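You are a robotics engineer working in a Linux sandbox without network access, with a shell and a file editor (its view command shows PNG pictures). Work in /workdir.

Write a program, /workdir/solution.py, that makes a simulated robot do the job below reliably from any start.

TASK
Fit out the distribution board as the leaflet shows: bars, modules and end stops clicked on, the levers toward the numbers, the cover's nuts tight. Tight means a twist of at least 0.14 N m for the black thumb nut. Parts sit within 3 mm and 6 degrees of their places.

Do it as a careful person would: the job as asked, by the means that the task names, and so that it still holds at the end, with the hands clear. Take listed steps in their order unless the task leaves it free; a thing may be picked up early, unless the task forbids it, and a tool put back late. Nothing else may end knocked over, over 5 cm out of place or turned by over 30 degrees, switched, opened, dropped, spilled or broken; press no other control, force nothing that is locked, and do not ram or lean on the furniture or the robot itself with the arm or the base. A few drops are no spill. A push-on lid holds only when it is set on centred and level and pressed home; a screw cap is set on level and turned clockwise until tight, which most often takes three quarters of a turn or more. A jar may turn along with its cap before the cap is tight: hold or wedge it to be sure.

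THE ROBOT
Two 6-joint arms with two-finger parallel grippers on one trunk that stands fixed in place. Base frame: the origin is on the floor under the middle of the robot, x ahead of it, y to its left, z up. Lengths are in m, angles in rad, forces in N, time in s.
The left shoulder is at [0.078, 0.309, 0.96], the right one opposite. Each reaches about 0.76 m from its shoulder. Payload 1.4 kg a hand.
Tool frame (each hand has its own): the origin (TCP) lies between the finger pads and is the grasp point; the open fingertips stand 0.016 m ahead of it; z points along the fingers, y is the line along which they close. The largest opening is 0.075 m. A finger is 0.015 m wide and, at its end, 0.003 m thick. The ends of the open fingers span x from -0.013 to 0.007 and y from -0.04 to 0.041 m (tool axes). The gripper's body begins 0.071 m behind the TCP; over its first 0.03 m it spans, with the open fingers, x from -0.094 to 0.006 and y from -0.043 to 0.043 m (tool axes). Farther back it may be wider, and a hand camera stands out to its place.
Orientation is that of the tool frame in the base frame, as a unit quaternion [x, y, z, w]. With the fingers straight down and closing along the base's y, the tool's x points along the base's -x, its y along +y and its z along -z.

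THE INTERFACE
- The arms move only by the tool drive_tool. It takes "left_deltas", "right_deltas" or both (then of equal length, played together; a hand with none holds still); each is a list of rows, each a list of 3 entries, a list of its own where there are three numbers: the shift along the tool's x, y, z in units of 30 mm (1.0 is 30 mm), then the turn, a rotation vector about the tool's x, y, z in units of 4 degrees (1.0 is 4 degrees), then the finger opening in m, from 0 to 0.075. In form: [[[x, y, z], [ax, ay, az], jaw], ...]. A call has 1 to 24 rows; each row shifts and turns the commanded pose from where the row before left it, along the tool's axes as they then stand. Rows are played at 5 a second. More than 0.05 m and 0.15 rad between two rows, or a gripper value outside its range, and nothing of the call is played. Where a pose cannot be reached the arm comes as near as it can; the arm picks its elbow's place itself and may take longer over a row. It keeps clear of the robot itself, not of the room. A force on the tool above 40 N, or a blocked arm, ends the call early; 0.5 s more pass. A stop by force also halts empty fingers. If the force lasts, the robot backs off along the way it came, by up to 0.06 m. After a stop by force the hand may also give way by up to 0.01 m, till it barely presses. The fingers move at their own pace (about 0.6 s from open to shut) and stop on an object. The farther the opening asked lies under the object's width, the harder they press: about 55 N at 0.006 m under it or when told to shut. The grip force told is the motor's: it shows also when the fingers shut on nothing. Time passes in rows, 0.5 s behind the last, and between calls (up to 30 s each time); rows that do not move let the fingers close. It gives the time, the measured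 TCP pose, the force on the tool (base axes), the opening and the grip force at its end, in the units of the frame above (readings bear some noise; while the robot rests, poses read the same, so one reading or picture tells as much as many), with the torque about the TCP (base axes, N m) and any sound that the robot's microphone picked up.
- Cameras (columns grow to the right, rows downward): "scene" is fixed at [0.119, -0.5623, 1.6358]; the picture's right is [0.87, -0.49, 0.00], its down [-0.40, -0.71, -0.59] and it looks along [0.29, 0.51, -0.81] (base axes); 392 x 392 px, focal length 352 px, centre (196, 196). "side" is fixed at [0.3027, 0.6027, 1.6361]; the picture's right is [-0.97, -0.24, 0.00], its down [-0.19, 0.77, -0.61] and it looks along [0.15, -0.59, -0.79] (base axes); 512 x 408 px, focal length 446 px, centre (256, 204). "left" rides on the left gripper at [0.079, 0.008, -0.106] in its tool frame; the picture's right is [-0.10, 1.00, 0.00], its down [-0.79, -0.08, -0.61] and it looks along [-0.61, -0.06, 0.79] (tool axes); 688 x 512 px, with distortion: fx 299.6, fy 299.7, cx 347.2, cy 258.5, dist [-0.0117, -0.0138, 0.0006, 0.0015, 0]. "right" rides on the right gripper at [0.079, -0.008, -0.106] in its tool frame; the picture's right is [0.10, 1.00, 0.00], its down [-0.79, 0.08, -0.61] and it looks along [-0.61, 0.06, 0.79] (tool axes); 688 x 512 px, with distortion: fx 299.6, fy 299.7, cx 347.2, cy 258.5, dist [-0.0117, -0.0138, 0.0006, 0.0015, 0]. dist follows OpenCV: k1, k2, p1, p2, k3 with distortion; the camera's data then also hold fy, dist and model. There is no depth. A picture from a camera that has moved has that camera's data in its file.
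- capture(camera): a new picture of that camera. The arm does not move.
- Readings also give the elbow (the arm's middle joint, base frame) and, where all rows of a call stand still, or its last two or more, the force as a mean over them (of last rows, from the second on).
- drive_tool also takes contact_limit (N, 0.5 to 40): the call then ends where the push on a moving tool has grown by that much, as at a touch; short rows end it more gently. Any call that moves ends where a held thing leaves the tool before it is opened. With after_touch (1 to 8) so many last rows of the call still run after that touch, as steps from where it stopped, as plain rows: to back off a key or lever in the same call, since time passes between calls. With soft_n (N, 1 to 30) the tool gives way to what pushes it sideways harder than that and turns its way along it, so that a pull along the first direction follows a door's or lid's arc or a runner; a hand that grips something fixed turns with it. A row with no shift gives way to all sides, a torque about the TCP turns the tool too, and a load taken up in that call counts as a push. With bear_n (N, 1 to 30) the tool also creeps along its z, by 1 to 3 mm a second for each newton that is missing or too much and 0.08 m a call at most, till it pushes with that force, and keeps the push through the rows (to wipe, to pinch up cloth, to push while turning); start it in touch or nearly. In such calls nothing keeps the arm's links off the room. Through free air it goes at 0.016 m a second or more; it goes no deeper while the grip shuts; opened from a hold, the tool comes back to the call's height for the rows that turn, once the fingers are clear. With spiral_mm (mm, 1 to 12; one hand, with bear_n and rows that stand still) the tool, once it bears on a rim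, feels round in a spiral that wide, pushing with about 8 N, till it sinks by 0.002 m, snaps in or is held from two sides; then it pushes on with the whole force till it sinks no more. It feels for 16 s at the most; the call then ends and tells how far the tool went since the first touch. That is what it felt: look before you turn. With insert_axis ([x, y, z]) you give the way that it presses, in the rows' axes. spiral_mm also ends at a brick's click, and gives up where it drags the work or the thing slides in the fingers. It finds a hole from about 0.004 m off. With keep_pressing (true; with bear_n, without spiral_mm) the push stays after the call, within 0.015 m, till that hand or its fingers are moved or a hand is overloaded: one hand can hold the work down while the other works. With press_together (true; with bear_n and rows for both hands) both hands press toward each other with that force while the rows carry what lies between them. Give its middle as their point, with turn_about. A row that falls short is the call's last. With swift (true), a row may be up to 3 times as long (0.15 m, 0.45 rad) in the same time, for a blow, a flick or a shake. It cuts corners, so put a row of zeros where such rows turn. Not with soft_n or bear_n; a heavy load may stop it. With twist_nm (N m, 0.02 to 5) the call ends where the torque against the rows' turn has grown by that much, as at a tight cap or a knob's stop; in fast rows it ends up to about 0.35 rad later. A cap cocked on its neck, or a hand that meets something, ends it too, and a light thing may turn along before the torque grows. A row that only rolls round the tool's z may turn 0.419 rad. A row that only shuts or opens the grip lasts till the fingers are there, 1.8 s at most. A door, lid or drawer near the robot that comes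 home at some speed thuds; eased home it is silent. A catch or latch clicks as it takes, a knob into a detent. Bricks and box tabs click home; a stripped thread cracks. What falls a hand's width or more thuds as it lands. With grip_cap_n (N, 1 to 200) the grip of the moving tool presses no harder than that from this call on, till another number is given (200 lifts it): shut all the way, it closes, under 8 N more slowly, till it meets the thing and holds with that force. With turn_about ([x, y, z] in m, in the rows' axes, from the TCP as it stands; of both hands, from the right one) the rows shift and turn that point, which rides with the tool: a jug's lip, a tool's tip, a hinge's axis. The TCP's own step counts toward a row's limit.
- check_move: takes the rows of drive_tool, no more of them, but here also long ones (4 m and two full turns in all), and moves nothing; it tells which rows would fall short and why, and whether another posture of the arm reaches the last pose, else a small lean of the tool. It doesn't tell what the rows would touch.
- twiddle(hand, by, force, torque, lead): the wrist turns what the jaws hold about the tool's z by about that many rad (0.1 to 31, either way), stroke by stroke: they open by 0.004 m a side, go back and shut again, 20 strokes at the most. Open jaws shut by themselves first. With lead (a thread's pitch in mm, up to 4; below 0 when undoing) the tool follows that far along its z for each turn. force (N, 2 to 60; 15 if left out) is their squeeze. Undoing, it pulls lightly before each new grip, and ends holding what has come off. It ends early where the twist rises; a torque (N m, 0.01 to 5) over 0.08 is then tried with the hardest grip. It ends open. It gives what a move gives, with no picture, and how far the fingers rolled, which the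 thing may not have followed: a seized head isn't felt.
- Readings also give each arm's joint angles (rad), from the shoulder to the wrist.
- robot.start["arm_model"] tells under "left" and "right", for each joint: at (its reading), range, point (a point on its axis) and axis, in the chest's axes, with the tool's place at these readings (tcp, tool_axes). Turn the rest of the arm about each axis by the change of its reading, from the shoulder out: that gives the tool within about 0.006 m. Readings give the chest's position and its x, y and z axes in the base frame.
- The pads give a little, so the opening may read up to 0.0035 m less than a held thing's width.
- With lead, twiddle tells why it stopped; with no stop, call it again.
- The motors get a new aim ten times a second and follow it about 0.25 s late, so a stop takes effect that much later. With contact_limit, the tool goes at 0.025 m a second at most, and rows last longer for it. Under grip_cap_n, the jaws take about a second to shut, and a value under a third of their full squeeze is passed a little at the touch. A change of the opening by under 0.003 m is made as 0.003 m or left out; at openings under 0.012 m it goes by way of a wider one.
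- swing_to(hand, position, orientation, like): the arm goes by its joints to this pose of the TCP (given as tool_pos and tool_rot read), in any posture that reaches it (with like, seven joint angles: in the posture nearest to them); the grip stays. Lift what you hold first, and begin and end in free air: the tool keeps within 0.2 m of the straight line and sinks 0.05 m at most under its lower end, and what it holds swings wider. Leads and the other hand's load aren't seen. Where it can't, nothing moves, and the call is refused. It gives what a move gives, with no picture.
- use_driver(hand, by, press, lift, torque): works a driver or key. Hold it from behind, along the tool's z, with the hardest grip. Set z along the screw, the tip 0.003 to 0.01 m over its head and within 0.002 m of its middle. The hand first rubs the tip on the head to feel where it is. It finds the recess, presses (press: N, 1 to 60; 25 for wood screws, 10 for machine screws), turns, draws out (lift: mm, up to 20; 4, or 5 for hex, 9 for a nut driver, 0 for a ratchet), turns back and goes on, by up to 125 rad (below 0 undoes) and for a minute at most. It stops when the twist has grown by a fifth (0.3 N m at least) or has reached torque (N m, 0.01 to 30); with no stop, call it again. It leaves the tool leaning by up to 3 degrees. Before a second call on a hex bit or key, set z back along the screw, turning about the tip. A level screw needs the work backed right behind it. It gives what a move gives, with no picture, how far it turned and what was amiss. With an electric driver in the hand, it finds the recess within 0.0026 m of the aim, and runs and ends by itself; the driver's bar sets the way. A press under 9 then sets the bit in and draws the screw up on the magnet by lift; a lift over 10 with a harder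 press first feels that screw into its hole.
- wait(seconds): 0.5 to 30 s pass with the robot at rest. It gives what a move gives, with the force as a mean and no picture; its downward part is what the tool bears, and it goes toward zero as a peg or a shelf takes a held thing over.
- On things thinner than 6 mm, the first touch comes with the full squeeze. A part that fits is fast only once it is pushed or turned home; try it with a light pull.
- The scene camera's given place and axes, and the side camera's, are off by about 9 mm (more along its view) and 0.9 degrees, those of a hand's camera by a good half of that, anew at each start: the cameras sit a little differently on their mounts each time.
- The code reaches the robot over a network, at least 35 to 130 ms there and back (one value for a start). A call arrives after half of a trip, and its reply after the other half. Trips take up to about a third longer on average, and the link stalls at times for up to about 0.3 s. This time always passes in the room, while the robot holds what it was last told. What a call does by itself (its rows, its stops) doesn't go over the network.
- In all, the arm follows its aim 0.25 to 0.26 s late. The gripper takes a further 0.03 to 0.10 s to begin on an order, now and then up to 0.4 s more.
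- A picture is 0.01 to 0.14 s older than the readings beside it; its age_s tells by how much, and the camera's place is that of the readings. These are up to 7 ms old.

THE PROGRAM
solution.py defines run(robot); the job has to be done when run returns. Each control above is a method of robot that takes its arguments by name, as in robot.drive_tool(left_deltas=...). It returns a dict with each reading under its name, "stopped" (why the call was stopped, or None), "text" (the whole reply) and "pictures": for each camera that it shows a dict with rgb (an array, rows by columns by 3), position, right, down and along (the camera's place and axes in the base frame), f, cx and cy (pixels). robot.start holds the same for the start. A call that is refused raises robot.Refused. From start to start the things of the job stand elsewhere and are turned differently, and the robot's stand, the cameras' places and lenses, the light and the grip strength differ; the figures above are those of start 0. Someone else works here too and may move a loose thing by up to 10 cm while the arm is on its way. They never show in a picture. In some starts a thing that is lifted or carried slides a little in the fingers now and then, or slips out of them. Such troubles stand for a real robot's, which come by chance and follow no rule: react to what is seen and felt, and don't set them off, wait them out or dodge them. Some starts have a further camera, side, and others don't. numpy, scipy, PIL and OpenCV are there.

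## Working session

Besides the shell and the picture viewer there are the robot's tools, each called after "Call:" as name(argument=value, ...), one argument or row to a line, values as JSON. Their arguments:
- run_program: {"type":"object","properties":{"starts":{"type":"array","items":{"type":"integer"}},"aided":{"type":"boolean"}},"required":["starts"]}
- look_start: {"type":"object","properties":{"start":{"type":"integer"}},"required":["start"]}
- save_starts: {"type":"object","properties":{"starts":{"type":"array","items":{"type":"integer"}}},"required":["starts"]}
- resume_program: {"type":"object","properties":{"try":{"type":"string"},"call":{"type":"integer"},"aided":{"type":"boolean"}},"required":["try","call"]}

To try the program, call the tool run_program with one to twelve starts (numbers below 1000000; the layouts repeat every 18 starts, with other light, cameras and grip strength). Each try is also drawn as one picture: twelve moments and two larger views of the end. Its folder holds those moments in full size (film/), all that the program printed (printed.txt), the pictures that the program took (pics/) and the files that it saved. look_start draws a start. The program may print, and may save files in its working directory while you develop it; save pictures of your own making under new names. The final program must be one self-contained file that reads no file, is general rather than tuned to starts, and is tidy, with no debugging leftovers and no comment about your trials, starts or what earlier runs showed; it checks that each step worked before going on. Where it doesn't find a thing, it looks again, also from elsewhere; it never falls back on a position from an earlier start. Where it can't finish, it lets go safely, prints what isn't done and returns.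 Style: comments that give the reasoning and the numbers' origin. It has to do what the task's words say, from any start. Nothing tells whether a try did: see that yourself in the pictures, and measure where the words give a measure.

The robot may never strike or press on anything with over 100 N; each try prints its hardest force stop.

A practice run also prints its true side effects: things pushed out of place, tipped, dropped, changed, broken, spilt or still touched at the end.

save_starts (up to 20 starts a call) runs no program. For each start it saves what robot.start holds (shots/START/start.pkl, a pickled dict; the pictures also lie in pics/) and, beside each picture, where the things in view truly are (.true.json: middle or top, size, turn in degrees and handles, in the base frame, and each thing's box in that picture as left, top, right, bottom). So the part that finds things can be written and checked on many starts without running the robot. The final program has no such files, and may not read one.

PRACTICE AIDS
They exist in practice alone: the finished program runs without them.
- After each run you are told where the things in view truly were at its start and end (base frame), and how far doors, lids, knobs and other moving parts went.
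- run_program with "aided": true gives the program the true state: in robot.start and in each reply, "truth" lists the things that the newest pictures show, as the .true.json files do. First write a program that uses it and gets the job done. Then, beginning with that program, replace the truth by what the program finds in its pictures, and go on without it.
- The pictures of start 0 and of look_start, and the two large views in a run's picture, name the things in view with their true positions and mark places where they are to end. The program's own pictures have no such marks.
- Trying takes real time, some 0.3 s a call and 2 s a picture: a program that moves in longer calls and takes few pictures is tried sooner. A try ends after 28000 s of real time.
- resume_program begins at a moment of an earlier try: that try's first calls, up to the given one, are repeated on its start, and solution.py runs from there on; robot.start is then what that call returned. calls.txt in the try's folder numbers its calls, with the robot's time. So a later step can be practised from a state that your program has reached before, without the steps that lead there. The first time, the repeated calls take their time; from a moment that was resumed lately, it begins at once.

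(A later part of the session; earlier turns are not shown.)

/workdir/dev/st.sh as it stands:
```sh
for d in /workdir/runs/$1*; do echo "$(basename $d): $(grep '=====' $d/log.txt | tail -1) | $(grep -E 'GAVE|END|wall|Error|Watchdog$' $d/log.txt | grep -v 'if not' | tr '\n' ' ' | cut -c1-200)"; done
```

Call:
run_program(
  starts=[120,121,122,123,124,125,126,127,128,129,130,131],
  aided=true,
)

```text
start 120: the program ran to its end; ended at 1881 s after 1195 calls; force stops 1, the hardest at 40 N; side effects: none; picture: runs/052_start120/film.png
truly, at the start (base frame, m): black cable entry middle [0.417, 0.271, 0.751], turned 177.0 degrees; black cable entry middle [0.707, -0.274, 0.751], turned -149.0 degrees; copper busbar middle [0.35, -0.04, 0.755], turned -90.0 degrees; board cover middle [0.668, -0.031, 0.771], turned -86.0 degrees; wide red main switch middle [0.309, 0.291, 0.758], turned -9.0 degrees; wide black leakage breaker middle [0.391, -0.381, 0.758], turned -51.0 degrees; yellow band breaker middle [0.538, 0.168, 0.778], turned -84.0 degrees; blue band breaker middle [0.428, 0.219, 0.778], turned -105.0 degrees; blue band breaker middle [0.546, -0.233, 0.778], turned -68.0 degrees; red band breaker middle [0.446, -0.247, 0.778], turned -93.0 degrees; green band breaker middle [0.555, 0.226, 0.778], turned -99.0 degrees; red band breaker middle [0.426, 0.161, 0.778], turned -88.0 degrees; green band breaker middle [0.444, -0.284, 0.778], turned -87.0 degrees; plain blank module middle [0.558, -0.331, 0.749], turned -52.0 degrees; grey end stop middle [0.678, 0.309, 0.745], turned 100.0 degrees; black thumb nut middle [0.356, 0.204, 0.747], turned 12.0 degrees
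truly, at the end (base frame, m): black cable entry middle [0.407, 0.02, 0.755], turned -90.0 degrees; black cable entry middle [0.407, -0.101, 0.755], turned -90.0 degrees; copper busbar middle [0.449, -0.068, 0.796], turned -90.0 degrees; board cover middle [0.486, -0.04, 0.797], turned -90.0 degrees; wide red main switch middle [0.485, 0.05, 0.785], turned -90.0 degrees; wide black leakage breaker middle [0.485, 0.014, 0.785], turned -90.0 degrees; yellow band breaker middle [0.485, -0.013, 0.785], turned -90.0 degrees; blue band breaker middle [0.485, -0.031, 0.785], turned -90.0 degrees; blue band breaker middle [0.485, -0.049, 0.785], turned -90.0 degrees; red band breaker middle [0.485, -0.067, 0.785], turned -90.0 degrees; green band breaker middle [0.485, -0.121, 0.785], turned -90.0 degrees; red band breaker middle [0.485, -0.103, 0.785], turned -90.0 degrees; green band breaker middle [0.485, -0.085, 0.785], turned -90.0 degrees; plain blank module middle [0.485, -0.139, 0.782], turned -90.0 degrees; grey end stop middle [0.485, 0.073, 0.767], turned -90.0 degrees; black thumb nut middle [0.485, 0.093, 0.817], turned -22.0 degrees

start 121: the program ran to its end; ended at 1971 s after 1150 calls; force stops 0; side effects: none; picture: runs/052_start121/film.png
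truly, at the start (base frame, m): black cable entry middle [0.629, 0.179, 0.751], turned 105.0 degrees; black cable entry middle [0.647, -0.359, 0.751], turned 116.0 degrees; copper busbar middle [0.437, 0.124, 0.743], turned -180.0 degrees; board cover middle [0.678, -0.04, 0.771], turned -90.0 degrees; wide red main switch middle [0.713, 0.192, 0.758], turned 18.0 degrees; wide black leakage breaker middle [0.51, -0.357, 0.758], turned 155.0 degrees; yellow band breaker middle [0.534, 0.157, 0.778], turned -86.0 degrees; blue band breaker middle [0.393, 0.217, 0.778], turned -99.0 degrees; blue band breaker middle [0.532, -0.268, 0.778], turned -95.0 degrees; red band breaker middle [0.414, -0.213, 0.778], turned -93.0 degrees; green band breaker middle [0.522, 0.244, 0.778], turned -85.0 degrees; red band breaker middle [0.404, 0.151, 0.778], turned -74.0 degrees; green band breaker middle [0.428, -0.29, 0.778], turned -92.0 degrees; plain blank module middle [0.603, -0.264, 0.775], turned 1.0 degrees; grey end stop middle [0.527, 0.352, 0.745], turned -33.0 degrees; black thumb nut middle [0.606, 0.324, 0.747], turned -135.0 degrees
truly, at the end (base frame, m): black cable entry middle [0.407, 0.02, 0.755], turned 90.0 degrees; black cable entry middle [0.407, -0.101, 0.755], turned -90.0 degrees; copper busbar middle [0.448, -0.068, 0.796], turned 90.0 degrees; board cover middle [0.486, -0.04, 0.797], turned -90.0 degrees; wide red main switch middle [0.485, 0.05, 0.785], turned -90.0 degrees; wide black leakage breaker middle [0.485, 0.014, 0.785], turned -90.0 degrees; yellow band breaker middle [0.485, -0.013, 0.785], turned -90.0 degrees; blue band breaker middle [0.485, -0.031, 0.785], turned -90.0 degrees; blue band breaker middle [0.485, -0.049, 0.785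], turned -90.0 degrees; red band breaker middle [0.485, -0.067, 0.785], turned -90.0 degrees; green band breaker middle [0.485, -0.121, 0.785], turned -90.0 degrees; red band breaker middle [0.485, -0.103, 0.785], turned -90.0 degrees; green band breaker middle [0.485, -0.085, 0.785], turned -90.0 degrees; plain blank module middle [0.485, -0.139, 0.782], turned 90.0 degrees; black thumb nut middle [0.485, 0.093, 0.817], turned -170.0 degrees; grey end stop middle [0.485, 0.073, 0.767], turned 90.0 degrees

start 122: the program ran to its end; ended at 1601 s after 1045 calls; force stops 0; side effects: none; picture: runs/052_start122/film.png
truly, at the start (base frame, m): black cable entry middle [0.35, 0.311, 0.751], turned 126.0 degrees; black cable entry middle [0.535, -0.368, 0.751], turned -76.0 degrees; copper busbar middle [0.3, -0.081, 0.743], turned -95.0 degrees; board cover middle [0.67, -0.051, 0.771], turned -88.0 degrees; wide red main switch middle [0.535, 0.374, 0.758], turned -7.0 degrees; wide black leakage breaker middle [0.658, -0.353, 0.758], turned 0.0 degrees; yellow band breaker middle [0.547, 0.14, 0.778], turned -102.0 degrees; blue band breaker middle [0.397, 0.247, 0.778], turned -111.0 degrees; blue band breaker middle [0.544, -0.29, 0.778], turned -94.0 degrees; red band breaker middle [0.408, -0.211, 0.778], turned -100.0 degrees; green band breaker middle [0.547, 0.209, 0.778], turned -103.0 degrees; red band breaker middle [0.435, 0.163, 0.778], turned -73.0 degrees; green band breaker middle [0.443, -0.276, 0.778], turned -66.0 degrees; plain blank module middle [0.545, -0.235, 0.775], turned -92.0 degrees; grey end stop middle [0.637, 0.199, 0.745], turned -122.0 degrees; black thumb nut middle [0.439, 0.397, 0.747], turned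 118.0 degrees
truly, at the end (base frame, m): black cable entry middle [0.407, 0.02, 0.755], turned 90.0 degrees; black cable entry middle [0.407, -0.1, 0.755], turned 90.0 degrees; copper busbar middle [0.448, -0.067, 0.796], turned 90.0 degrees; board cover middle [0.67, -0.051, 0.771], turned -88.0 degrees; wide red main switch middle [0.485, 0.05, 0.785], turned -90.0 degrees; wide black leakage breaker middle [0.485, 0.014, 0.785], turned -90.0 degrees; yellow band breaker middle [0.485, -0.013, 0.785], turned -90.0 degrees; blue band breaker middle [0.485, -0.031, 0.785], turned -90.0 degrees; blue band breaker middle [0.485, -0.049, 0.785], turned -90.0 degrees; red band breaker middle [0.485, -0.067, 0.785], turned -90.0 degrees; green band breaker middle [0.485, -0.121, 0.785], turned -90.0 degrees; red band breaker middle [0.485, -0.103, 0.785], turned -90.0 degrees; green band breaker middle [0.485, -0.085, 0.785], turned -90.0 degrees; plain blank module middle [0.485, -0.139, 0.782], turned -90.0 degrees; grey end stop middle [0.485, 0.073, 0.767], turned -90.0 degrees; black thumb nut middle [0.439, 0.397, 0.747], turned 118.0 degrees

start 123: the program ran to its end; ended at 1784 s after 1044 calls; force stops 0; side effects: none; picture: runs/052_start123/film.png
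truly, at the start (base frame, m): black cable entry middle [0.524, 0.325, 0.751], turned -3.0 degrees; black cable entry middle [0.659, -0.326, 0.751], turned 147.0 degrees; copper busbar middle [0.35, 0.01, 0.755], turned -90.0 degrees; board cover middle [0.67, 0.026, 0.771], turned -86.0 degrees; wide red main switch middle [0.703, 0.251, 0.758], turned -23.0 degrees; wide black leakage breaker middle [0.573, -0.285, 0.758], turned 112.0 degrees; yellow band breaker middle [0.549, 0.221, 0.778], turned -94.0 degrees; blue band breaker middle [0.444, 0.271, 0.778], turned -91.0 degrees; blue band breaker middle [0.647, -0.19, 0.778], turned -73.0 degrees; red band breaker middle [0.368, -0.187, 0.778], turned -93.0 degrees; green band breaker middle [0.547, 0.28, 0.778], turned -106.0 degrees; red band breaker middle [0.445, 0.216, 0.778], turned -76.0 degrees; green band breaker middle [0.5, -0.208, 0.778], turned -96.0 degrees; plain blank module middle [0.441, -0.344, 0.749], turned 177.0 degrees; grey end stop middle [0.556, 0.385, 0.745], turned 114.0 degrees; black thumb nut middle [0.385, 0.323, 0.747], turned 81.0 degrees
truly, at the end (base frame, m): black cable entry middle [0.408, 0.07, 0.755], turned -90.0 degrees; black cable entry middle [0.406, -0.05, 0.755], turned -90.0 degrees; copper busbar middle [0.448, -0.018, 0.796], turned -90.0 degrees; board cover middle [0.486, 0.009, 0.797], turned -90.0 degrees; wide red main switch middle [0.485, 0.1, 0.785], turned -90.0 degrees; wide black leakage breaker middle [0.485, 0.064, 0.785], turned -90.0 degrees; yellow band breaker middle [0.485, 0.037, 0.785], turned -90.0 degrees; blue band breaker middle [0.485, 0.019, 0.785], turned -90.0 degrees; blue band breaker middle [0.485, 0.001, 0.785], turned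 -90.0 degrees; red band breaker middle [0.485, -0.017, 0.785], turned -90.0 degrees; green band breaker middle [0.485, -0.071, 0.785], turned -90.0 degrees; red band breaker middle [0.485, -0.053, 0.785], turned -90.0 degrees; green band breaker middle [0.485, -0.035, 0.785], turned -90.0 degrees; plain blank module middle [0.485, -0.089, 0.782], turned -90.0 degrees; grey end stop middle [0.485, 0.123, 0.767], turned -90.0 degrees; black thumb nut middle [0.485, 0.143, 0.817], turned 52.0 degrees

start 124: the program ran to its end; ended at 1959 s after 1112 calls; force stops 1, the hardest at 40 N; side effects: none; picture: runs/052_start124/film.png
truly, at the start (base frame, m): black cable entry middle [0.696, 0.343, 0.751], turned -38.0 degrees; black cable entry middle [0.46, -0.254, 0.751], turned -107.0 degrees; copper busbar middle [0.35, 0.01, 0.755], turned -90.0 degrees; board cover middle [0.688, 0.011, 0.771], turned -90.0 degrees; wide red main switch middle [0.517, 0.393, 0.758], turned -176.0 degrees; wide black leakage breaker middle [0.575, -0.304, 0.758], turned -60.0 degrees; yellow band breaker middle [0.588, 0.189, 0.778], turned -96.0 degrees; blue band breaker middle [0.564, 0.298, 0.778], turned -93.0 degrees; blue band breaker middle [0.545, -0.24, 0.778], turned -89.0 degrees; red band breaker middle [0.425, -0.194, 0.778], turned -91.0 degrees; green band breaker middle [0.473, 0.251, 0.778], turned -105.0 degrees; red band breaker middle [0.412, 0.198, 0.778], turned -100.0 degrees; green band breaker middle [0.382, -0.264, 0.778], turned -90.0 degrees; plain blank module middle [0.527, -0.177, 0.749], turned 153.0 degrees; grey end stop middle [0.679, 0.224, 0.745], turned 99.0 degrees; black thumb nut middle [0.357, 0.326,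 0.747], turned 121.0 degrees
truly, at the end (base frame, m): black cable entry middle [0.407, 0.07, 0.755], turned -90.0 degrees; black cable entry middle [0.407, -0.051, 0.755], turned -90.0 degrees; copper busbar middle [0.448, -0.018, 0.796], turned -90.0 degrees; board cover middle [0.486, 0.01, 0.797], turned -90.0 degrees; wide red main switch middle [0.485, 0.1, 0.785], turned -90.0 degrees; wide black leakage breaker middle [0.485, 0.064, 0.785], turned -90.0 degrees; yellow band breaker middle [0.485, 0.037, 0.785], turned -90.0 degrees; blue band breaker middle [0.485, 0.019, 0.785], turned -90.0 degrees; blue band breaker middle [0.485, 0.001, 0.785], turned -90.0 degrees; red band breaker middle [0.485, -0.017, 0.785], turned -90.0 degrees; green band breaker middle [0.485, -0.071, 0.785], turned -91.0 degrees; red band breaker middle [0.485, -0.053, 0.785], turned -90.0 degrees; green band breaker middle [0.485, -0.035, 0.785], turned -90.0 degrees; plain blank module middle [0.485, -0.089, 0.782], turned -90.0 degrees; grey end stop middle [0.485, -0.103, 0.767], turned 90.0 degrees; black thumb nut middle [0.485, 0.143, 0.817], turned 86.0 degrees

start 125: the program ran to its end; ended at 2201 s after 1318 calls; force stops 0; side effects: none; picture: runs/052_start125/film.png
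truly, at the start (base frame, m): black cable entry middle [0.343, 0.105, 0.751], turned -138.0 degrees; black cable entry middle [0.446, -0.351, 0.751], turned 168.0 degrees; copper busbar middle [0.523, 0.006, 0.749], turned -85.0 degrees; board cover middle [0.676, -0.031, 0.771], turned -89.0 degrees; wide red main switch middle [0.747, 0.276, 0.758], turned 58.0 degrees; wide black leakage breaker middle [0.744, -0.324, 0.758], turned -104.0 degrees; yellow band breaker middle [0.578, 0.16, 0.778], turned -72.0 degrees; blue band breaker middle [0.443, 0.252, 0.778], turned -103.0 degrees; blue band breaker middle [0.542, -0.336, 0.778], turned -88.0 degrees; red band breaker middle [0.477, -0.242, 0.778], turned -76.0 degrees; green band breaker middle [0.603, 0.225, 0.778], turned -110.0 degrees; red band breaker middle [0.405, 0.172, 0.778], turned -111.0 degrees; green band breaker middle [0.438, -0.29, 0.778], turned -88.0 degrees; plain blank module middle [0.342, -0.359, 0.749], turned -132.0 degrees; grey end stop middle [0.603, 0.346, 0.745], turned -31.0 degrees; black thumb nut middle [0.333, 0.331, 0.747], turned -117.0 degrees
truly, at the end (base frame, m): black cable entry middle [0.407, 0.02, 0.755], turned -90.0 degrees; black cable entry middle [0.407, -0.1, 0.755], turned -90.0 degrees; copper busbar middle [0.449, -0.068, 0.796], turned 91.0 degrees; board cover middle [0.486, -0.04, 0.797], turned -90.0 degrees; wide red main switch middle [0.485, 0.05, 0.785], turned -90.0 degrees; wide black leakage breaker middle [0.485, 0.014, 0.785], turned -90.0 degrees; yellow band breaker middle [0.485, -0.013, 0.785], turned -90.0 degrees; blue band breaker middle [0.485, -0.031, 0.785], turned -90.0 degrees; blue band breaker middle [0.485, -0.049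, 0.785], turned -90.0 degrees; red band breaker middle [0.485, -0.067, 0.785], turned -90.0 degrees; green band breaker middle [0.485, -0.121, 0.785], turned -90.0 degrees; red band breaker middle [0.485, -0.103, 0.785], turned -90.0 degrees; green band breaker middle [0.485, -0.085, 0.785], turned -90.0 degrees; plain blank module middle [0.485, -0.139, 0.782], turned -90.0 degrees; grey end stop middle [0.485, 0.073, 0.767], turned 90.0 degrees; black thumb nut middle [0.485, 0.093, 0.817], turned -140.0 degrees

start 126: the program ran to its end; ended at 1818 s after 1083 calls; force stops 0; side effects: none; picture: runs/052_start126/film.png
truly, at the start (base frame, m): black cable entry middle [0.532, 0.367, 0.751], turned 145.0 degrees; black cable entry middle [0.541, -0.219, 0.751], turned 108.0 degrees; copper busbar middle [0.313, 0.073, 0.743], turned 101.0 degrees; board cover middle [0.676, -0.035, 0.771], turned -90.0 degrees; wide red main switch middle [0.365, 0.316, 0.758], turned -139.0 degrees; wide black leakage breaker middle [0.715, -0.26, 0.758], turned -85.0 degrees; yellow band breaker middle [0.575, 0.161, 0.778], turned -102.0 degrees; blue band breaker middle [0.343, 0.208, 0.778], turned -68.0 degrees; blue band breaker middle [0.594, -0.281, 0.778], turned -103.0 degrees; red band breaker middle [0.461, -0.242, 0.778], turned -87.0 degrees; green band breaker middle [0.472, 0.216, 0.778], turned -72.0 degrees; red band breaker middle [0.443, 0.141, 0.778], turned -90.0 degrees; green band breaker middle [0.424, -0.332, 0.778], turned -103.0 degrees; plain blank module middle [0.581, -0.366, 0.749], turned 35.0 degrees; grey end stop middle [0.691, 0.212, 0.745], turned -42.0 degrees; black thumb nut middle [0.381, 0.091,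 0.747], turned 96.0 degrees
truly, at the end (base frame, m): black cable entry middle [0.407, 0.02, 0.755], turned 90.0 degrees; black cable entry middle [0.407, -0.101, 0.755], turned -90.0 degrees; copper busbar middle [0.448, -0.068, 0.796], turned 90.0 degrees; board cover middle [0.486, -0.041, 0.797], turned -90.0 degrees; wide red main switch middle [0.485, 0.05, 0.785], turned -90.0 degrees; wide black leakage breaker middle [0.485, 0.014, 0.785], turned -90.0 degrees; yellow band breaker middle [0.485, -0.013, 0.785], turned -90.0 degrees; blue band breaker middle [0.485, -0.031, 0.785], turned -90.0 degrees; blue band breaker middle [0.485, -0.049, 0.785], turned -90.0 degrees; red band breaker middle [0.485, -0.067, 0.785], turned -90.0 degrees; green band breaker middle [0.485, -0.121, 0.785], turned -90.0 degrees; red band breaker middle [0.485, -0.103, 0.785], turned -90.0 degrees; green band breaker middle [0.485, -0.085, 0.785], turned -90.0 degrees; plain blank module middle [0.485, -0.139, 0.782], turned 90.0 degrees; grey end stop middle [0.485, 0.073, 0.767], turned 89.0 degrees; black thumb nut middle [0.485, 0.093, 0.817], turned 67.0 degrees

start 127: the program ran to its end; ended at 2077 s after 1213 calls; force stops 0; side effects: none; picture: runs/052_start127/film.png
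truly, at the start (base frame, m): black cable entry middle [0.709, 0.123, 0.751], turned 103.0 degrees; black cable entry middle [0.395, -0.213, 0.751], turned -79.0 degrees; copper busbar middle [0.382, -0.064, 0.743], turned -85.0 degrees; board cover middle [0.671, -0.08, 0.771], turned -86.0 degrees; wide red main switch middle [0.766, 0.205, 0.758], turned 4.0 degrees; wide black leakage breaker middle [0.35, -0.415, 0.758], turned 59.0 degrees; yellow band breaker middle [0.552, 0.113, 0.778], turned -97.0 degrees; blue band breaker middle [0.443, 0.15, 0.778], turned -79.0 degrees; blue band breaker middle [0.542, -0.379, 0.778], turned -70.0 degrees; red band breaker middle [0.466, -0.286, 0.778], turned -64.0 degrees; green band breaker middle [0.543, 0.203, 0.778], turned -100.0 degrees; red band breaker middle [0.431, 0.101, 0.778], turned -98.0 degrees; green band breaker middle [0.362, -0.319, 0.778], turned -106.0 degrees; plain blank module middle [0.605, -0.282, 0.749], turned 4.0 degrees; grey end stop middle [0.498, 0.302, 0.745], turned 114.0 degrees; black thumb nut middle [0.394, 0.238, 0.747], turned 45.0 degrees
truly, at the end (base frame, m): black cable entry middle [0.407, -0.03, 0.755], turned 90.0 degrees; black cable entry middle [0.407, -0.15, 0.755], turned -90.0 degrees; copper busbar middle [0.448, -0.116, 0.796], turned 90.0 degrees; board cover middle [0.486, -0.09, 0.797], turned -90.0 degrees; wide red main switch middle [0.485, 0.0, 0.785], turned -90.0 degrees; wide black leakage breaker middle [0.485, -0.036, 0.785], turned -91.0 degrees; yellow band breaker middle [0.485, -0.063, 0.785], turned -91.0 degrees; blue band breaker middle [0.485, -0.081, 0.785], turned -90.0 degrees; blue band breaker middle [0.485, -0.099, 0.785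], turned -91.0 degrees; red band breaker middle [0.485, -0.117, 0.785], turned -91.0 degrees; green band breaker middle [0.485, -0.171, 0.785], turned -91.0 degrees; red band breaker middle [0.485, -0.153, 0.785], turned -91.0 degrees; green band breaker middle [0.485, -0.135, 0.785], turned -91.0 degrees; plain blank module middle [0.485, -0.189, 0.782], turned -91.0 degrees; grey end stop middle [0.485, 0.023, 0.767], turned 89.0 degrees; black thumb nut middle [0.485, 0.043, 0.817], turned 18.0 degrees

start 128: the program ran to its end; ended at 2204 s after 1223 calls; force stops 0; side effects: none; picture: runs/052_start128/film.png
truly, at the start (base frame, m): black cable entry middle [0.374, 0.367, 0.751], turned 3.0 degrees; black cable entry middle [0.346, -0.332, 0.751], turned -145.0 degrees; copper busbar middle [0.528, -0.023, 0.748], turned -90.0 degrees; board cover middle [0.668, -0.044, 0.771], turned -91.0 degrees; wide red main switch middle [0.466, 0.326, 0.758], turned 146.0 degrees; wide black leakage breaker middle [0.687, -0.342, 0.758], turned -114.0 degrees; yellow band breaker middle [0.544, 0.169, 0.778], turned -88.0 degrees; blue band breaker middle [0.435, 0.218, 0.778], turned -85.0 degrees; blue band breaker middle [0.556, -0.306, 0.778], turned -73.0 degrees; red band breaker middle [0.394, -0.23, 0.778], turned -90.0 degrees; green band breaker middle [0.544, 0.225, 0.778], turned -63.0 degrees; red band breaker middle [0.375, 0.14, 0.778], turned -92.0 degrees; green band breaker middle [0.374, -0.278, 0.778], turned -92.0 degrees; plain blank module middle [0.552, -0.25, 0.775], turned -80.0 degrees; grey end stop middle [0.741, 0.245, 0.745], turned -106.0 degrees; black thumb nut middle [0.67, 0.238, 0.747], turned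 4.0 degrees
truly, at the end (base frame, m): black cable entry middle [0.407, 0.02, 0.755], turned -90.0 degrees; black cable entry middle [0.407, -0.1, 0.755], turned -90.0 degrees; copper busbar middle [0.449, -0.068, 0.796], turned 90.0 degrees; board cover middle [0.485, -0.04, 0.797], turned -90.0 degrees; wide red main switch middle [0.485, 0.05, 0.785], turned -90.0 degrees; wide black leakage breaker middle [0.485, 0.014, 0.785], turned -90.0 degrees; yellow band breaker middle [0.485, -0.013, 0.785], turned -90.0 degrees; blue band breaker middle [0.485, -0.031, 0.785], turned -90.0 degrees; blue band breaker middle [0.485, -0.049, 0.785], turned -90.0 degrees; red band breaker middle [0.485, -0.067, 0.785], turned -90.0 degrees; green band breaker middle [0.485, -0.121, 0.785], turned -90.0 degrees; red band breaker middle [0.485, -0.103, 0.785], turned -90.0 degrees; green band breaker middle [0.485, -0.085, 0.785], turned -90.0 degrees; plain blank module middle [0.485, -0.139, 0.782], turned 90.0 degrees; grey end stop middle [0.485, -0.153, 0.767], turned 90.0 degrees; black thumb nut middle [0.485, 0.093, 0.817], turned -37.0 degrees

start 129: the program ran to its end; ended at 2107 s after 1257 calls; force stops 0; side effects: none; picture: runs/052_start129/film.png
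truly, at the start (base frame, m): black cable entry middle [0.421, 0.22, 0.751], turned 25.0 degrees; black cable entry middle [0.501, -0.472, 0.751], turned 170.0 degrees; copper busbar middle [0.439, -0.119, 0.743], turned -85.0 degrees; board cover middle [0.722, -0.133, 0.771], turned -86.0 degrees; wide red main switch middle [0.749, 0.105, 0.758], turned 38.0 degrees; wide black leakage breaker middle [0.644, -0.482, 0.758], turned -76.0 degrees; yellow band breaker middle [0.626, 0.073, 0.778], turned -90.0 degrees; blue band breaker middle [0.436, 0.1, 0.778], turned -92.0 degrees; blue band breaker middle [0.623, -0.368, 0.778], turned -81.0 degrees; red band breaker middle [0.488, -0.323, 0.778], turned -99.0 degrees; green band breaker middle [0.615, 0.154, 0.778], turned -66.0 degrees; red band breaker middle [0.496, 0.05, 0.778], turned -84.0 degrees; green band breaker middle [0.456, -0.384, 0.778], turned -83.0 degrees; plain blank module middle [0.78, -0.388, 0.749], turned -127.0 degrees; grey end stop middle [0.631, 0.25, 0.745], turned 103.0 degrees; black thumb nut middle [0.556, 0.226, 0.747], turned -139.0 degrees
truly, at the end (base frame, m): black cable entry middle [0.457, -0.08, 0.755], turned -90.0 degrees; black cable entry middle [0.457, -0.2, 0.755], turned -90.0 degrees; copper busbar middle [0.498, -0.168, 0.796], turned -90.0 degrees; board cover middle [0.536, -0.14, 0.797], turned -90.0 degrees; wide red main switch middle [0.535, -0.05, 0.785], turned -90.0 degrees; wide black leakage breaker middle [0.535, -0.086, 0.785], turned -90.0 degrees; yellow band breaker middle [0.535, -0.113, 0.785], turned -90.0 degrees; blue band breaker middle [0.535, -0.131, 0.785], turned -90.0 degrees; blue band breaker middle [0.535, -0.149, 0.785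], turned -90.0 degrees; red band breaker middle [0.535, -0.167, 0.785], turned -90.0 degrees; green band breaker middle [0.535, -0.221, 0.785], turned -90.0 degrees; red band breaker middle [0.535, -0.203, 0.785], turned -90.0 degrees; green band breaker middle [0.535, -0.185, 0.785], turned -90.0 degrees; plain blank module middle [0.535, -0.239, 0.782], turned 90.0 degrees; grey end stop middle [0.535, -0.027, 0.767], turned -90.0 degrees; black thumb nut middle [0.535, -0.007, 0.817], turned -161.0 degrees

start 130: the program ran to its end; ended at 1829 s after 1051 calls; force stops 0; side effects: none; picture: runs/052_start130/film.png
truly, at the start (base frame, m): black cable entry middle [0.463, 0.163, 0.751], turned -124.0 degrees; black cable entry middle [0.518, -0.41, 0.751], turned 37.0 degrees; copper busbar middle [0.328, -0.201, 0.743], turned -145.0 degrees; board cover middle [0.678, -0.09, 0.771], turned -90.0 degrees; wide red main switch middle [0.668, 0.165, 0.758], turned 149.0 degrees; wide black leakage breaker middle [0.613, -0.428, 0.758], turned 107.0 degrees; yellow band breaker middle [0.547, 0.089, 0.778], turned -103.0 degrees; blue band breaker middle [0.376, 0.194, 0.778], turned -72.0 degrees; blue band breaker middle [0.576, -0.332, 0.778], turned -75.0 degrees; red band breaker middle [0.379, -0.286, 0.778], turned -93.0 degrees; green band breaker middle [0.537, 0.176, 0.778], turned -74.0 degrees; red band breaker middle [0.431, 0.104, 0.778], turned -100.0 degrees; green band breaker middle [0.449, -0.336, 0.778], turned -77.0 degrees; plain blank module middle [0.483, -0.27, 0.775], turned -97.0 degrees; grey end stop middle [0.568, 0.288, 0.745], turned 70.0 degrees; black thumb nut middle [0.323, 0.039, 0.747],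 turned 170.0 degrees
truly, at the end (base frame, m): black cable entry middle [0.407, -0.03, 0.755], turned -90.0 degrees; black cable entry middle [0.407, -0.15, 0.755], turned 90.0 degrees; copper busbar middle [0.448, -0.116, 0.796], turned 91.0 degrees; board cover middle [0.486, -0.09, 0.797], turned -90.0 degrees; wide red main switch middle [0.485, 0.0, 0.785], turned -90.0 degrees; wide black leakage breaker middle [0.485, -0.036, 0.785], turned -90.0 degrees; yellow band breaker middle [0.485, -0.063, 0.785], turned -90.0 degrees; blue band breaker middle [0.485, -0.081, 0.785], turned -90.0 degrees; blue band breaker middle [0.485, -0.099, 0.785], turned -90.0 degrees; red band breaker middle [0.485, -0.117, 0.785], turned -90.0 degrees; green band breaker middle [0.485, -0.171, 0.785], turned -90.0 degrees; red band breaker middle [0.485, -0.153, 0.785], turned -90.0 degrees; green band breaker middle [0.485, -0.135, 0.785], turned -90.0 degrees; plain blank module middle [0.485, -0.189, 0.782], turned -90.0 degrees; black thumb nut middle [0.485, 0.043, 0.817], turned 145.0 degrees; grey end stop middle [0.485, 0.023, 0.767], turned 89.0 degrees

start 131: the program ran to its end; ended at 2453 s after 1554 calls; force stops 0; side effects: none; picture: runs/052_start131/film.png
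truly, at the start (base frame, m): black cable entry middle [0.488, 0.306, 0.751], turned -152.0 degrees; black cable entry middle [0.667, -0.323, 0.751], turned 83.0 degrees; copper busbar middle [0.303, -0.063, 0.743], turned 97.0 degrees; board cover middle [0.682, -0.049, 0.771], turned -88.0 degrees; wide red main switch middle [0.735, 0.225, 0.758], turned -168.0 degrees; wide black leakage breaker middle [0.499, -0.363, 0.758], turned 15.0 degrees; yellow band breaker middle [0.55, 0.136, 0.778], turned -100.0 degrees; blue band breaker middle [0.433, 0.234, 0.778], turned -85.0 degrees; blue band breaker middle [0.616, -0.281, 0.778], turned -88.0 degrees; red band breaker middle [0.432, -0.224, 0.778], turned -109.0 degrees; green band breaker middle [0.539, 0.207, 0.778], turned -72.0 degrees; red band breaker middle [0.425, 0.183, 0.778], turned -95.0 degrees; green band breaker middle [0.455, -0.288, 0.778], turned -89.0 degrees; plain blank module middle [0.54, -0.236, 0.775], turned -93.0 degrees; grey end stop middle [0.65, 0.167, 0.745], turned -81.0 degrees; black thumb nut middle [0.307, 0.049, 0.747], turned 23.0 degrees
truly, at the end (base frame, m): black cable entry middle [0.407, 0.02, 0.755], turned 90.0 degrees; black cable entry middle [0.407, -0.101, 0.755], turned -90.0 degrees; copper busbar middle [0.449, -0.067, 0.796], turned -90.0 degrees; board cover middle [0.486, -0.04, 0.797], turned -90.0 degrees; wide red main switch middle [0.485, 0.05, 0.785], turned -90.0 degrees; wide black leakage breaker middle [0.485, 0.014, 0.785], turned -90.0 degrees; yellow band breaker middle [0.485, -0.013, 0.785], turned -90.0 degrees; blue band breaker middle [0.485, -0.031, 0.785], turned -90.0 degrees; blue band breaker middle [0.485, -0.049,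 0.785], turned -90.0 degrees; red band breaker middle [0.485, -0.067, 0.785], turned -90.0 degrees; green band breaker middle [0.485, -0.121, 0.785], turned -90.0 degrees; red band breaker middle [0.485, -0.103, 0.785], turned -90.0 degrees; green band breaker middle [0.485, -0.085, 0.785], turned -90.0 degrees; plain blank module middle [0.485, -0.139, 0.782], turned -90.0 degrees; grey end stop middle [0.485, 0.073, 0.767], turned -89.0 degrees; black thumb nut middle [0.485, 0.093, 0.817], turned -19.0 degrees
```

```bash
cd /workdir; bash dev/st.sh 051
```

```text
051*:  | grep: /workdir/runs/051*/log.txt: No such file or directory
grep: /workdir/runs/051*/log.txt: No such file or directory
```

```bash
cd /workdir; bash dev/st.sh 052; for s in runs/052*; do echo "== $s"; grep -E '^(DROP|GAVE|WATCH|Trace|[a-z ]+: )' $s/log.txt | cut -c1-110 | uniq -c | head -16; done; python tmp/fs.py 052 | head -8
```

```text
052_start120: ===== 19 thumb nut | END t=1881 calls 1195 wall 3142 cpu 256 
052_start121: ===== 19 thumb nut | END t=1970 calls 1150 wall 3360 cpu 306 
052_start122: ===== 16 busbar | GAVE UP busbar END t=1601 calls 1045 wall 3023 cpu 334 
052_start123: ===== 19 thumb nut | END t=1784 calls 1044 wall 3108 cpu 233 
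052_start124: ===== 19 thumb nut | END t=1959 calls 1112 wall 3197 cpu 312 
052_start125: ===== 19 thumb nut | END t=2201 calls 1318 wall 3786 cpu 371 
052_start126: ===== 19 thumb nut | END t=1818 calls 1083 wall 3147 cpu 251 
052_start127: ===== 19 thumb nut | END t=2076 calls 1213 wall 3420 cpu 293 
052_start128: ===== 19 thumb nut | END t=2204 calls 1223 wall 3657 cpu 425 
052_start129: ===== 19 thumb nut | END t=2107 calls 1257 wall 3681 cpu 295 
052_start130: ===== 19 thumb nut | END t=1829 calls 1051 wall 3228 cpu 269 
052_start131: ===== 19 thumb nut | GAVE UP thumb nut END t=2453 calls 1554 wall 4094 cpu 432 
== runs/052_start120
      1 cable entry: the cable entry does not go in
      2 cable entry: the cable entry is not where it was
== runs/052_start121
      1 cable entry: the cable entry is not where it was
      1 blank module: the blank module is not where it was
      1 thumb nut: the thumb nut is not where it was
== runs/052_start122
      2 green bar: the green bar has slipped from the left hand
      1 green breaker: the green breaker has slipped from the right hand
      1 green breaker: the green breaker is not where it was
      1 busbar: the busbar is not where it was
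      1 GAVE UP busbar
== runs/052_start123
      1 main switch: the fingers do not get round the main switch
== runs/052_start124
      3 end stop: the end stop is not where it was
      1 end stop: the fingers do not get round the end stop
      1 end stop: the end stop is not where it was
      1 cover: something is in the way of the cover
== runs/052_start125
      1 blue bar: the jaws have missed the busbar
      2 main switch: the fingers do not get round the main switch
      1 leakage breaker: the leakage breaker has slipped from the right hand
      5 leakage breaker: there is no way to bring the leakage breaker to its seat
      1 red breaker: the red breaker has slipped from the right hand
      1 green breaker: the green breaker has slipped from the left hand
== runs/052_start126
      2 end stop: the end stop is not where it was
== runs/052_start127
      1 cable entry: the cable entry is not where it was
      2 cable entry: the right hand has missed the cable entry
      1 cable entry: the cable entry is not where it was
      1 busbar: the jaws have missed the busbar
      1 busbar: the left hand has missed the busbar
== runs/052_start128
      1 leakage breaker: the leakage breaker has slipped from the right hand
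      1 yellow breaker: the yellow breaker has slipped from the left hand
      1 blue breaker: the fingers do not get round the blue breaker
      1 red breaker: the red breaker has slipped from the right hand
      1 green breaker: something is in the way of the green breaker
      1 end stop: the left arm fell short
      2 end stop: there is no way to bring the end stop to its seat
      3 end stop: the end stop is not where it was
== runs/052_start129
      1 blue breaker: the blue breaker has slipped from the right hand
      1 end stop: the left hand does not see the end stop
      1 thumb nut: the fingers do not get round the nut
== runs/052_start130
      1 leakage breaker: the leakage breaker has slipped from the right hand
      2 end stop: the left hand does not see the end stop
      2 thumb nut: the fingers do not get round the nut
== runs/052_start131
      1 blue bar: the blue bar is not where it was
      4 cable entry: the cable entry is not where it was
      1 blue breaker: the blue breaker has slipped from the left hand
      2 blue breaker: the fingers do not get round the blue breaker
      1 blue breaker: the blue breaker is not where it was
      1 busbar: the jaws have missed the busbar
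      2 thumb nut: the fingers do not get round the thumb nut
      1 thumb nut: the thumb nut does not go in
      2 thumb nut: the thumb nut is not where it was
      1 thumb nut: the fingers do not get round the thumb nut
      1 thumb nut: the thumb nut is not where it was
      1 WATCHDOG
      1 GAVE UP thumb nut
bar fits 27 attempts 37 hist [27  7  2  1]
cable entry fits 25 attempts 45 hist [25  7  3  2  1  1  1  1  1  1  1  1]
module fits 120 attempts 130 hist [120   6   2   1   1]
end stop fits 25 attempts 26 hist [25  1]
busbar fits 13 attempts 16 hist [13  1  1  1]
cover fits 11 attempts 11 hist [11]
thumb nut fits 23 attempts 70 hist [23 15  8  7  6  4  2  1  1  1  1  1]
x 0 1 high 0 102 clicked 102
```

```bash
cd /workdir; cat dev/show_log.py; python dev/show_log.py 052_start122 16 16 v | cut -c1-190 | head -90
```

```text
"""python dev/show_log.py RUN [from-part [to-part]] [v]: a short form of the log"""
import sys,glob,re
a=sys.argv[1:]; v='v' in a; n=[int(x) for x in a[1:] if x.isdigit()]
for f in sorted(glob.glob('/workdir/runs/%s*/log.txt'%a[0])):
    k=-1; print('###',f.split('/')[3]); look=''
    for l in open(f):
        l=l.rstrip()
        if l.startswith('====='): k=int(l.split()[1])
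        if n and (k<n[0] or len(n)>1 and k>n[1]) or l.startswith('STATE'): continue
        if l.startswith('   [look'): look=l.split()[1]; continue
        if not v:
            if l.startswith(('   anchor','  ')) and not l.startswith(('   settle','   hover','   lowered','   pressed','   rests','   [call','  missing','   recons','  File','    ','   *')):
                m=re.search(r'edges ([\d.]+)/\d+ colours ([\d.]+)',l)
                if not m or float(m[1])+float(m[2])>1.05: continue
            if "'heard': 'snap'" in l: continue
        try: print(look.rjust(4),re.sub(r' +',' ',l).replace('[ ','[')[:170],flush=True)
        except BrokenPipeError: import os; os._exit(0)
### 052_start122
     ===== 16 busbar
     PLAN busbar piL0/20 ofL55/20 taR36/6 fiR10/6 2.1 t=1324 call 865 cpu 264
      anchor 0.76/386 [-1.255 -0.849 1.048] [-0.084 -0.082 -0.036]
 868  locate busbar edges 0.79/251 colours 0.77 shown 0.89 [0.368 -0.002 -0.188] [-0.003 -0.044 0.152]
 868  anchor 0.70/384 [-0.185 0.098 -0.15 ] [0.02 0.017 0.044]
 870  locate busbar edges 0.75/203 colours 0.74 shown 0.77 [0.197 -0.015 -0.067] [-0.013 -0.016 0.024]
 870  closed 19.2 on 20.4 miss [1.516 -6.598 1.916]
 870  anchor 0.42/393 [0.924 -0.011 0.943] [-0.026 -0.047 0.015]
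 870  held busbar edges 0.67/0 colours 0.74 shown 1.00 [-0.1 0.2 0.1][-0. -0.1 0.5] wide 0.68 [-0.6 0.2 2.1][1.4 -1.8 0.7]
 879 PLAN busbar ofL55/20 taR36/6 fiR10/6 1.7 t=1346 call 879 cpu 269
 879  anchor 0.79/180 [0.507 0.991 0.038] [-0.002 -0.028 0.142]
 879  held busbar edges 0.65/0 colours 0.68 shown 1.00 [-0.4 0.5 0.3][0.1 -0.4 -0.2] wide 0.70 [-2. 0.4 4. ][2.1 -3.1 -0. ]
 881  anchor 0.80/326 [-1.177 0.92 -0.732] [0.138 0.192 0.038]
 883  locate busbar edges 0.61/131 colours 0.64 shown 0.77 [-0.027 -0.964 0.76 ] [-2.285 -1.259 -0.659]
 883  anchor 0.81/305 [-0.478 0.262 -0.366] [-0.012 0.076 0.07 ]
 885  locate busbar edges 0.65/129 colours 0.68 shown 0.76 [-0.548 0.624 -0.668] [-0.689 -0.16 0.151]
 885  closed 5.0 on 6.0 miss [-0.392 -0.572 -0.257]
 885  anchor 0.72/295 [1.2 -0.824 0.976] [-0.069 -0.041 -0.023]
 885  held busbar edges 0.58/0 colours 0.63 shown 1.00 [-2. 0.2 -1.4][0.2 -0.6 -0.1] wide 0.55 [-2. -0. -1.6][2.3 -0.6 -0.2]
 892 PLAN busbar fiR10/6 0.4 t=1370 call 892 cpu 272
 892  anchor 0.82/340 [0.082 0.468 0.311] [-0.136 -0.014 0.136]
 892  held busbar edges 0.74/0 colours 0.66 shown 1.00 [-1.8 -0.3 -0.7][-0.2 1. 0.2] wide 0.69 [-1.9 -0.3 -1.5][-0.7 -0.1 0.3]
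 894  * alike busbar 1.40 bus 0.33 bus 0.31
 894  settle 3 [0.152 -0.96 -0.689] miss 1.0 room 0.45 [9.1 5. 0.1]
 894  anchor 0.77/258 [-0.406 0.485 -0.283] [0.046 0.05 -0.041]
 894  held busbar edges 0.78/0 colours 0.66 shown 1.00 [-1.9 -0.1 -1.5][-0.1 -0.4 -0.1] wide 0.74 [-2.1 -0.1 -1.5][-0.5 -0.8 0. ]
 899  settle 4 [-0.304 -0.001 0.966] miss 0.7 room 0.54 [-4.8 -2.8 0.2]
 899  hover off [-0.3 -0. 11.4] turn [0.6 -0.9 0.1] F [-4.8 -2.8 0.2] w 5.0 [0.448 -0.067 0.807]
 899  lowered off [0. 0.2 0.8] turn [0.2 -0.1 0. ] F [-1.3 -0.5 3. ] w 5.0 [0.448 -0.067 0.796] aim [0. 0.]
 899  pressed off [0.3 -0.2 0.6] turn [0.5 -0.4 -0. ] F [5.3 2.3 1.8] w 5.0 [0.448 -0.067 0.796] False
 899  anchor 0.78/361 [0.834 -0.362 0.313] [0.014 -0.052 -0.077]
 908  locate busbar edges 0.30/159 colours 0.70 shown 1.00 [0.563 -0.01 -0.31 ] [0.389 0.636 1.371]
 908  rests [0. 0. 0.] [0. 0. 0.] 0.80
 908 PLAN busbar piR14/6~10 fiR10/6 1.7 t=1391 call 908 cpu 287
 908  anchor 0.78/346 [-0.601 0.485 -0.051] [0.02 0.046 0.074]
 910  locate busbar edges 0.32/246 colours 0.67 shown 0.96 [0.698 0.865 -1.439] [1.341 10.334 -1.27 ]
 910  locate busbar edges 0.24/147 colours 0.36 shown 0.66 [10.351 8.819 -2.45 ] [-15.354 -1.488 4.053]
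 910 busbar: the busbar is not where it was
 910 SURVEY
 910  cover [0.678 -0.05 0.77 ] 1.72
 910  thumb nut [0.372 -0.369 0.747] 1.64
 910  thumb nut [0.446 0.398 0.747] 1.61
 910  missing ['busbar']
 910 SURVEY
 910  cover [0.678 -0.05 0.77 ] 1.71
 910  thumb nut [0.373 -0.369 0.747] 1.63
 910  thumb nut [0.446 0.398 0.747] 1.63
 910  missing ['busbar']
 910 SURVEY
 910  cover [0.678 -0.05 0.77 ] 1.62
 910  thumb nut [0.372 -0.369 0.747] 1.63
 910  thumb nut [0.445 0.397 0.747] 1.61
 910  missing ['busbar']
 910 SURVEY
 910  cover [0.678 -0.05 0.77 ] 1.64
 910  thumb nut [0.372 -0.369 0.747] 1.58
 910  thumb nut [0.445 0.398 0.747] 1.60
 910  missing ['busbar']
 910 SURVEY
 910  cover [0.678 -0.05 0.77 ] 1.62
 910  thumb nut [0.372 -0.369 0.747] 1.62
 910  thumb nut [0.445 0.398 0.747] 1.61
 910  missing ['busbar']
 910 SURVEY
 910  cover [0.678 -0.05 0.77 ] 1.68
 910  thumb nut [0.372 -0.369 0.747] 1.60
 910  thumb nut [0.446 0.398 0.747] 1.52
 910  missing ['busbar']
 910 SURVEY
 910  cover [0.678 -0.05 0.77 ] 1.61
 910  thumb nut [0.373 -0.369 0.747] 1.63
 910  thumb nut [0.446 0.398 0.747] 1.54
 910  missing ['busbar']
 910 GAVE UP busbar
 910 END t=1601 calls 1045
 910 wall 3023 cpu 334
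```

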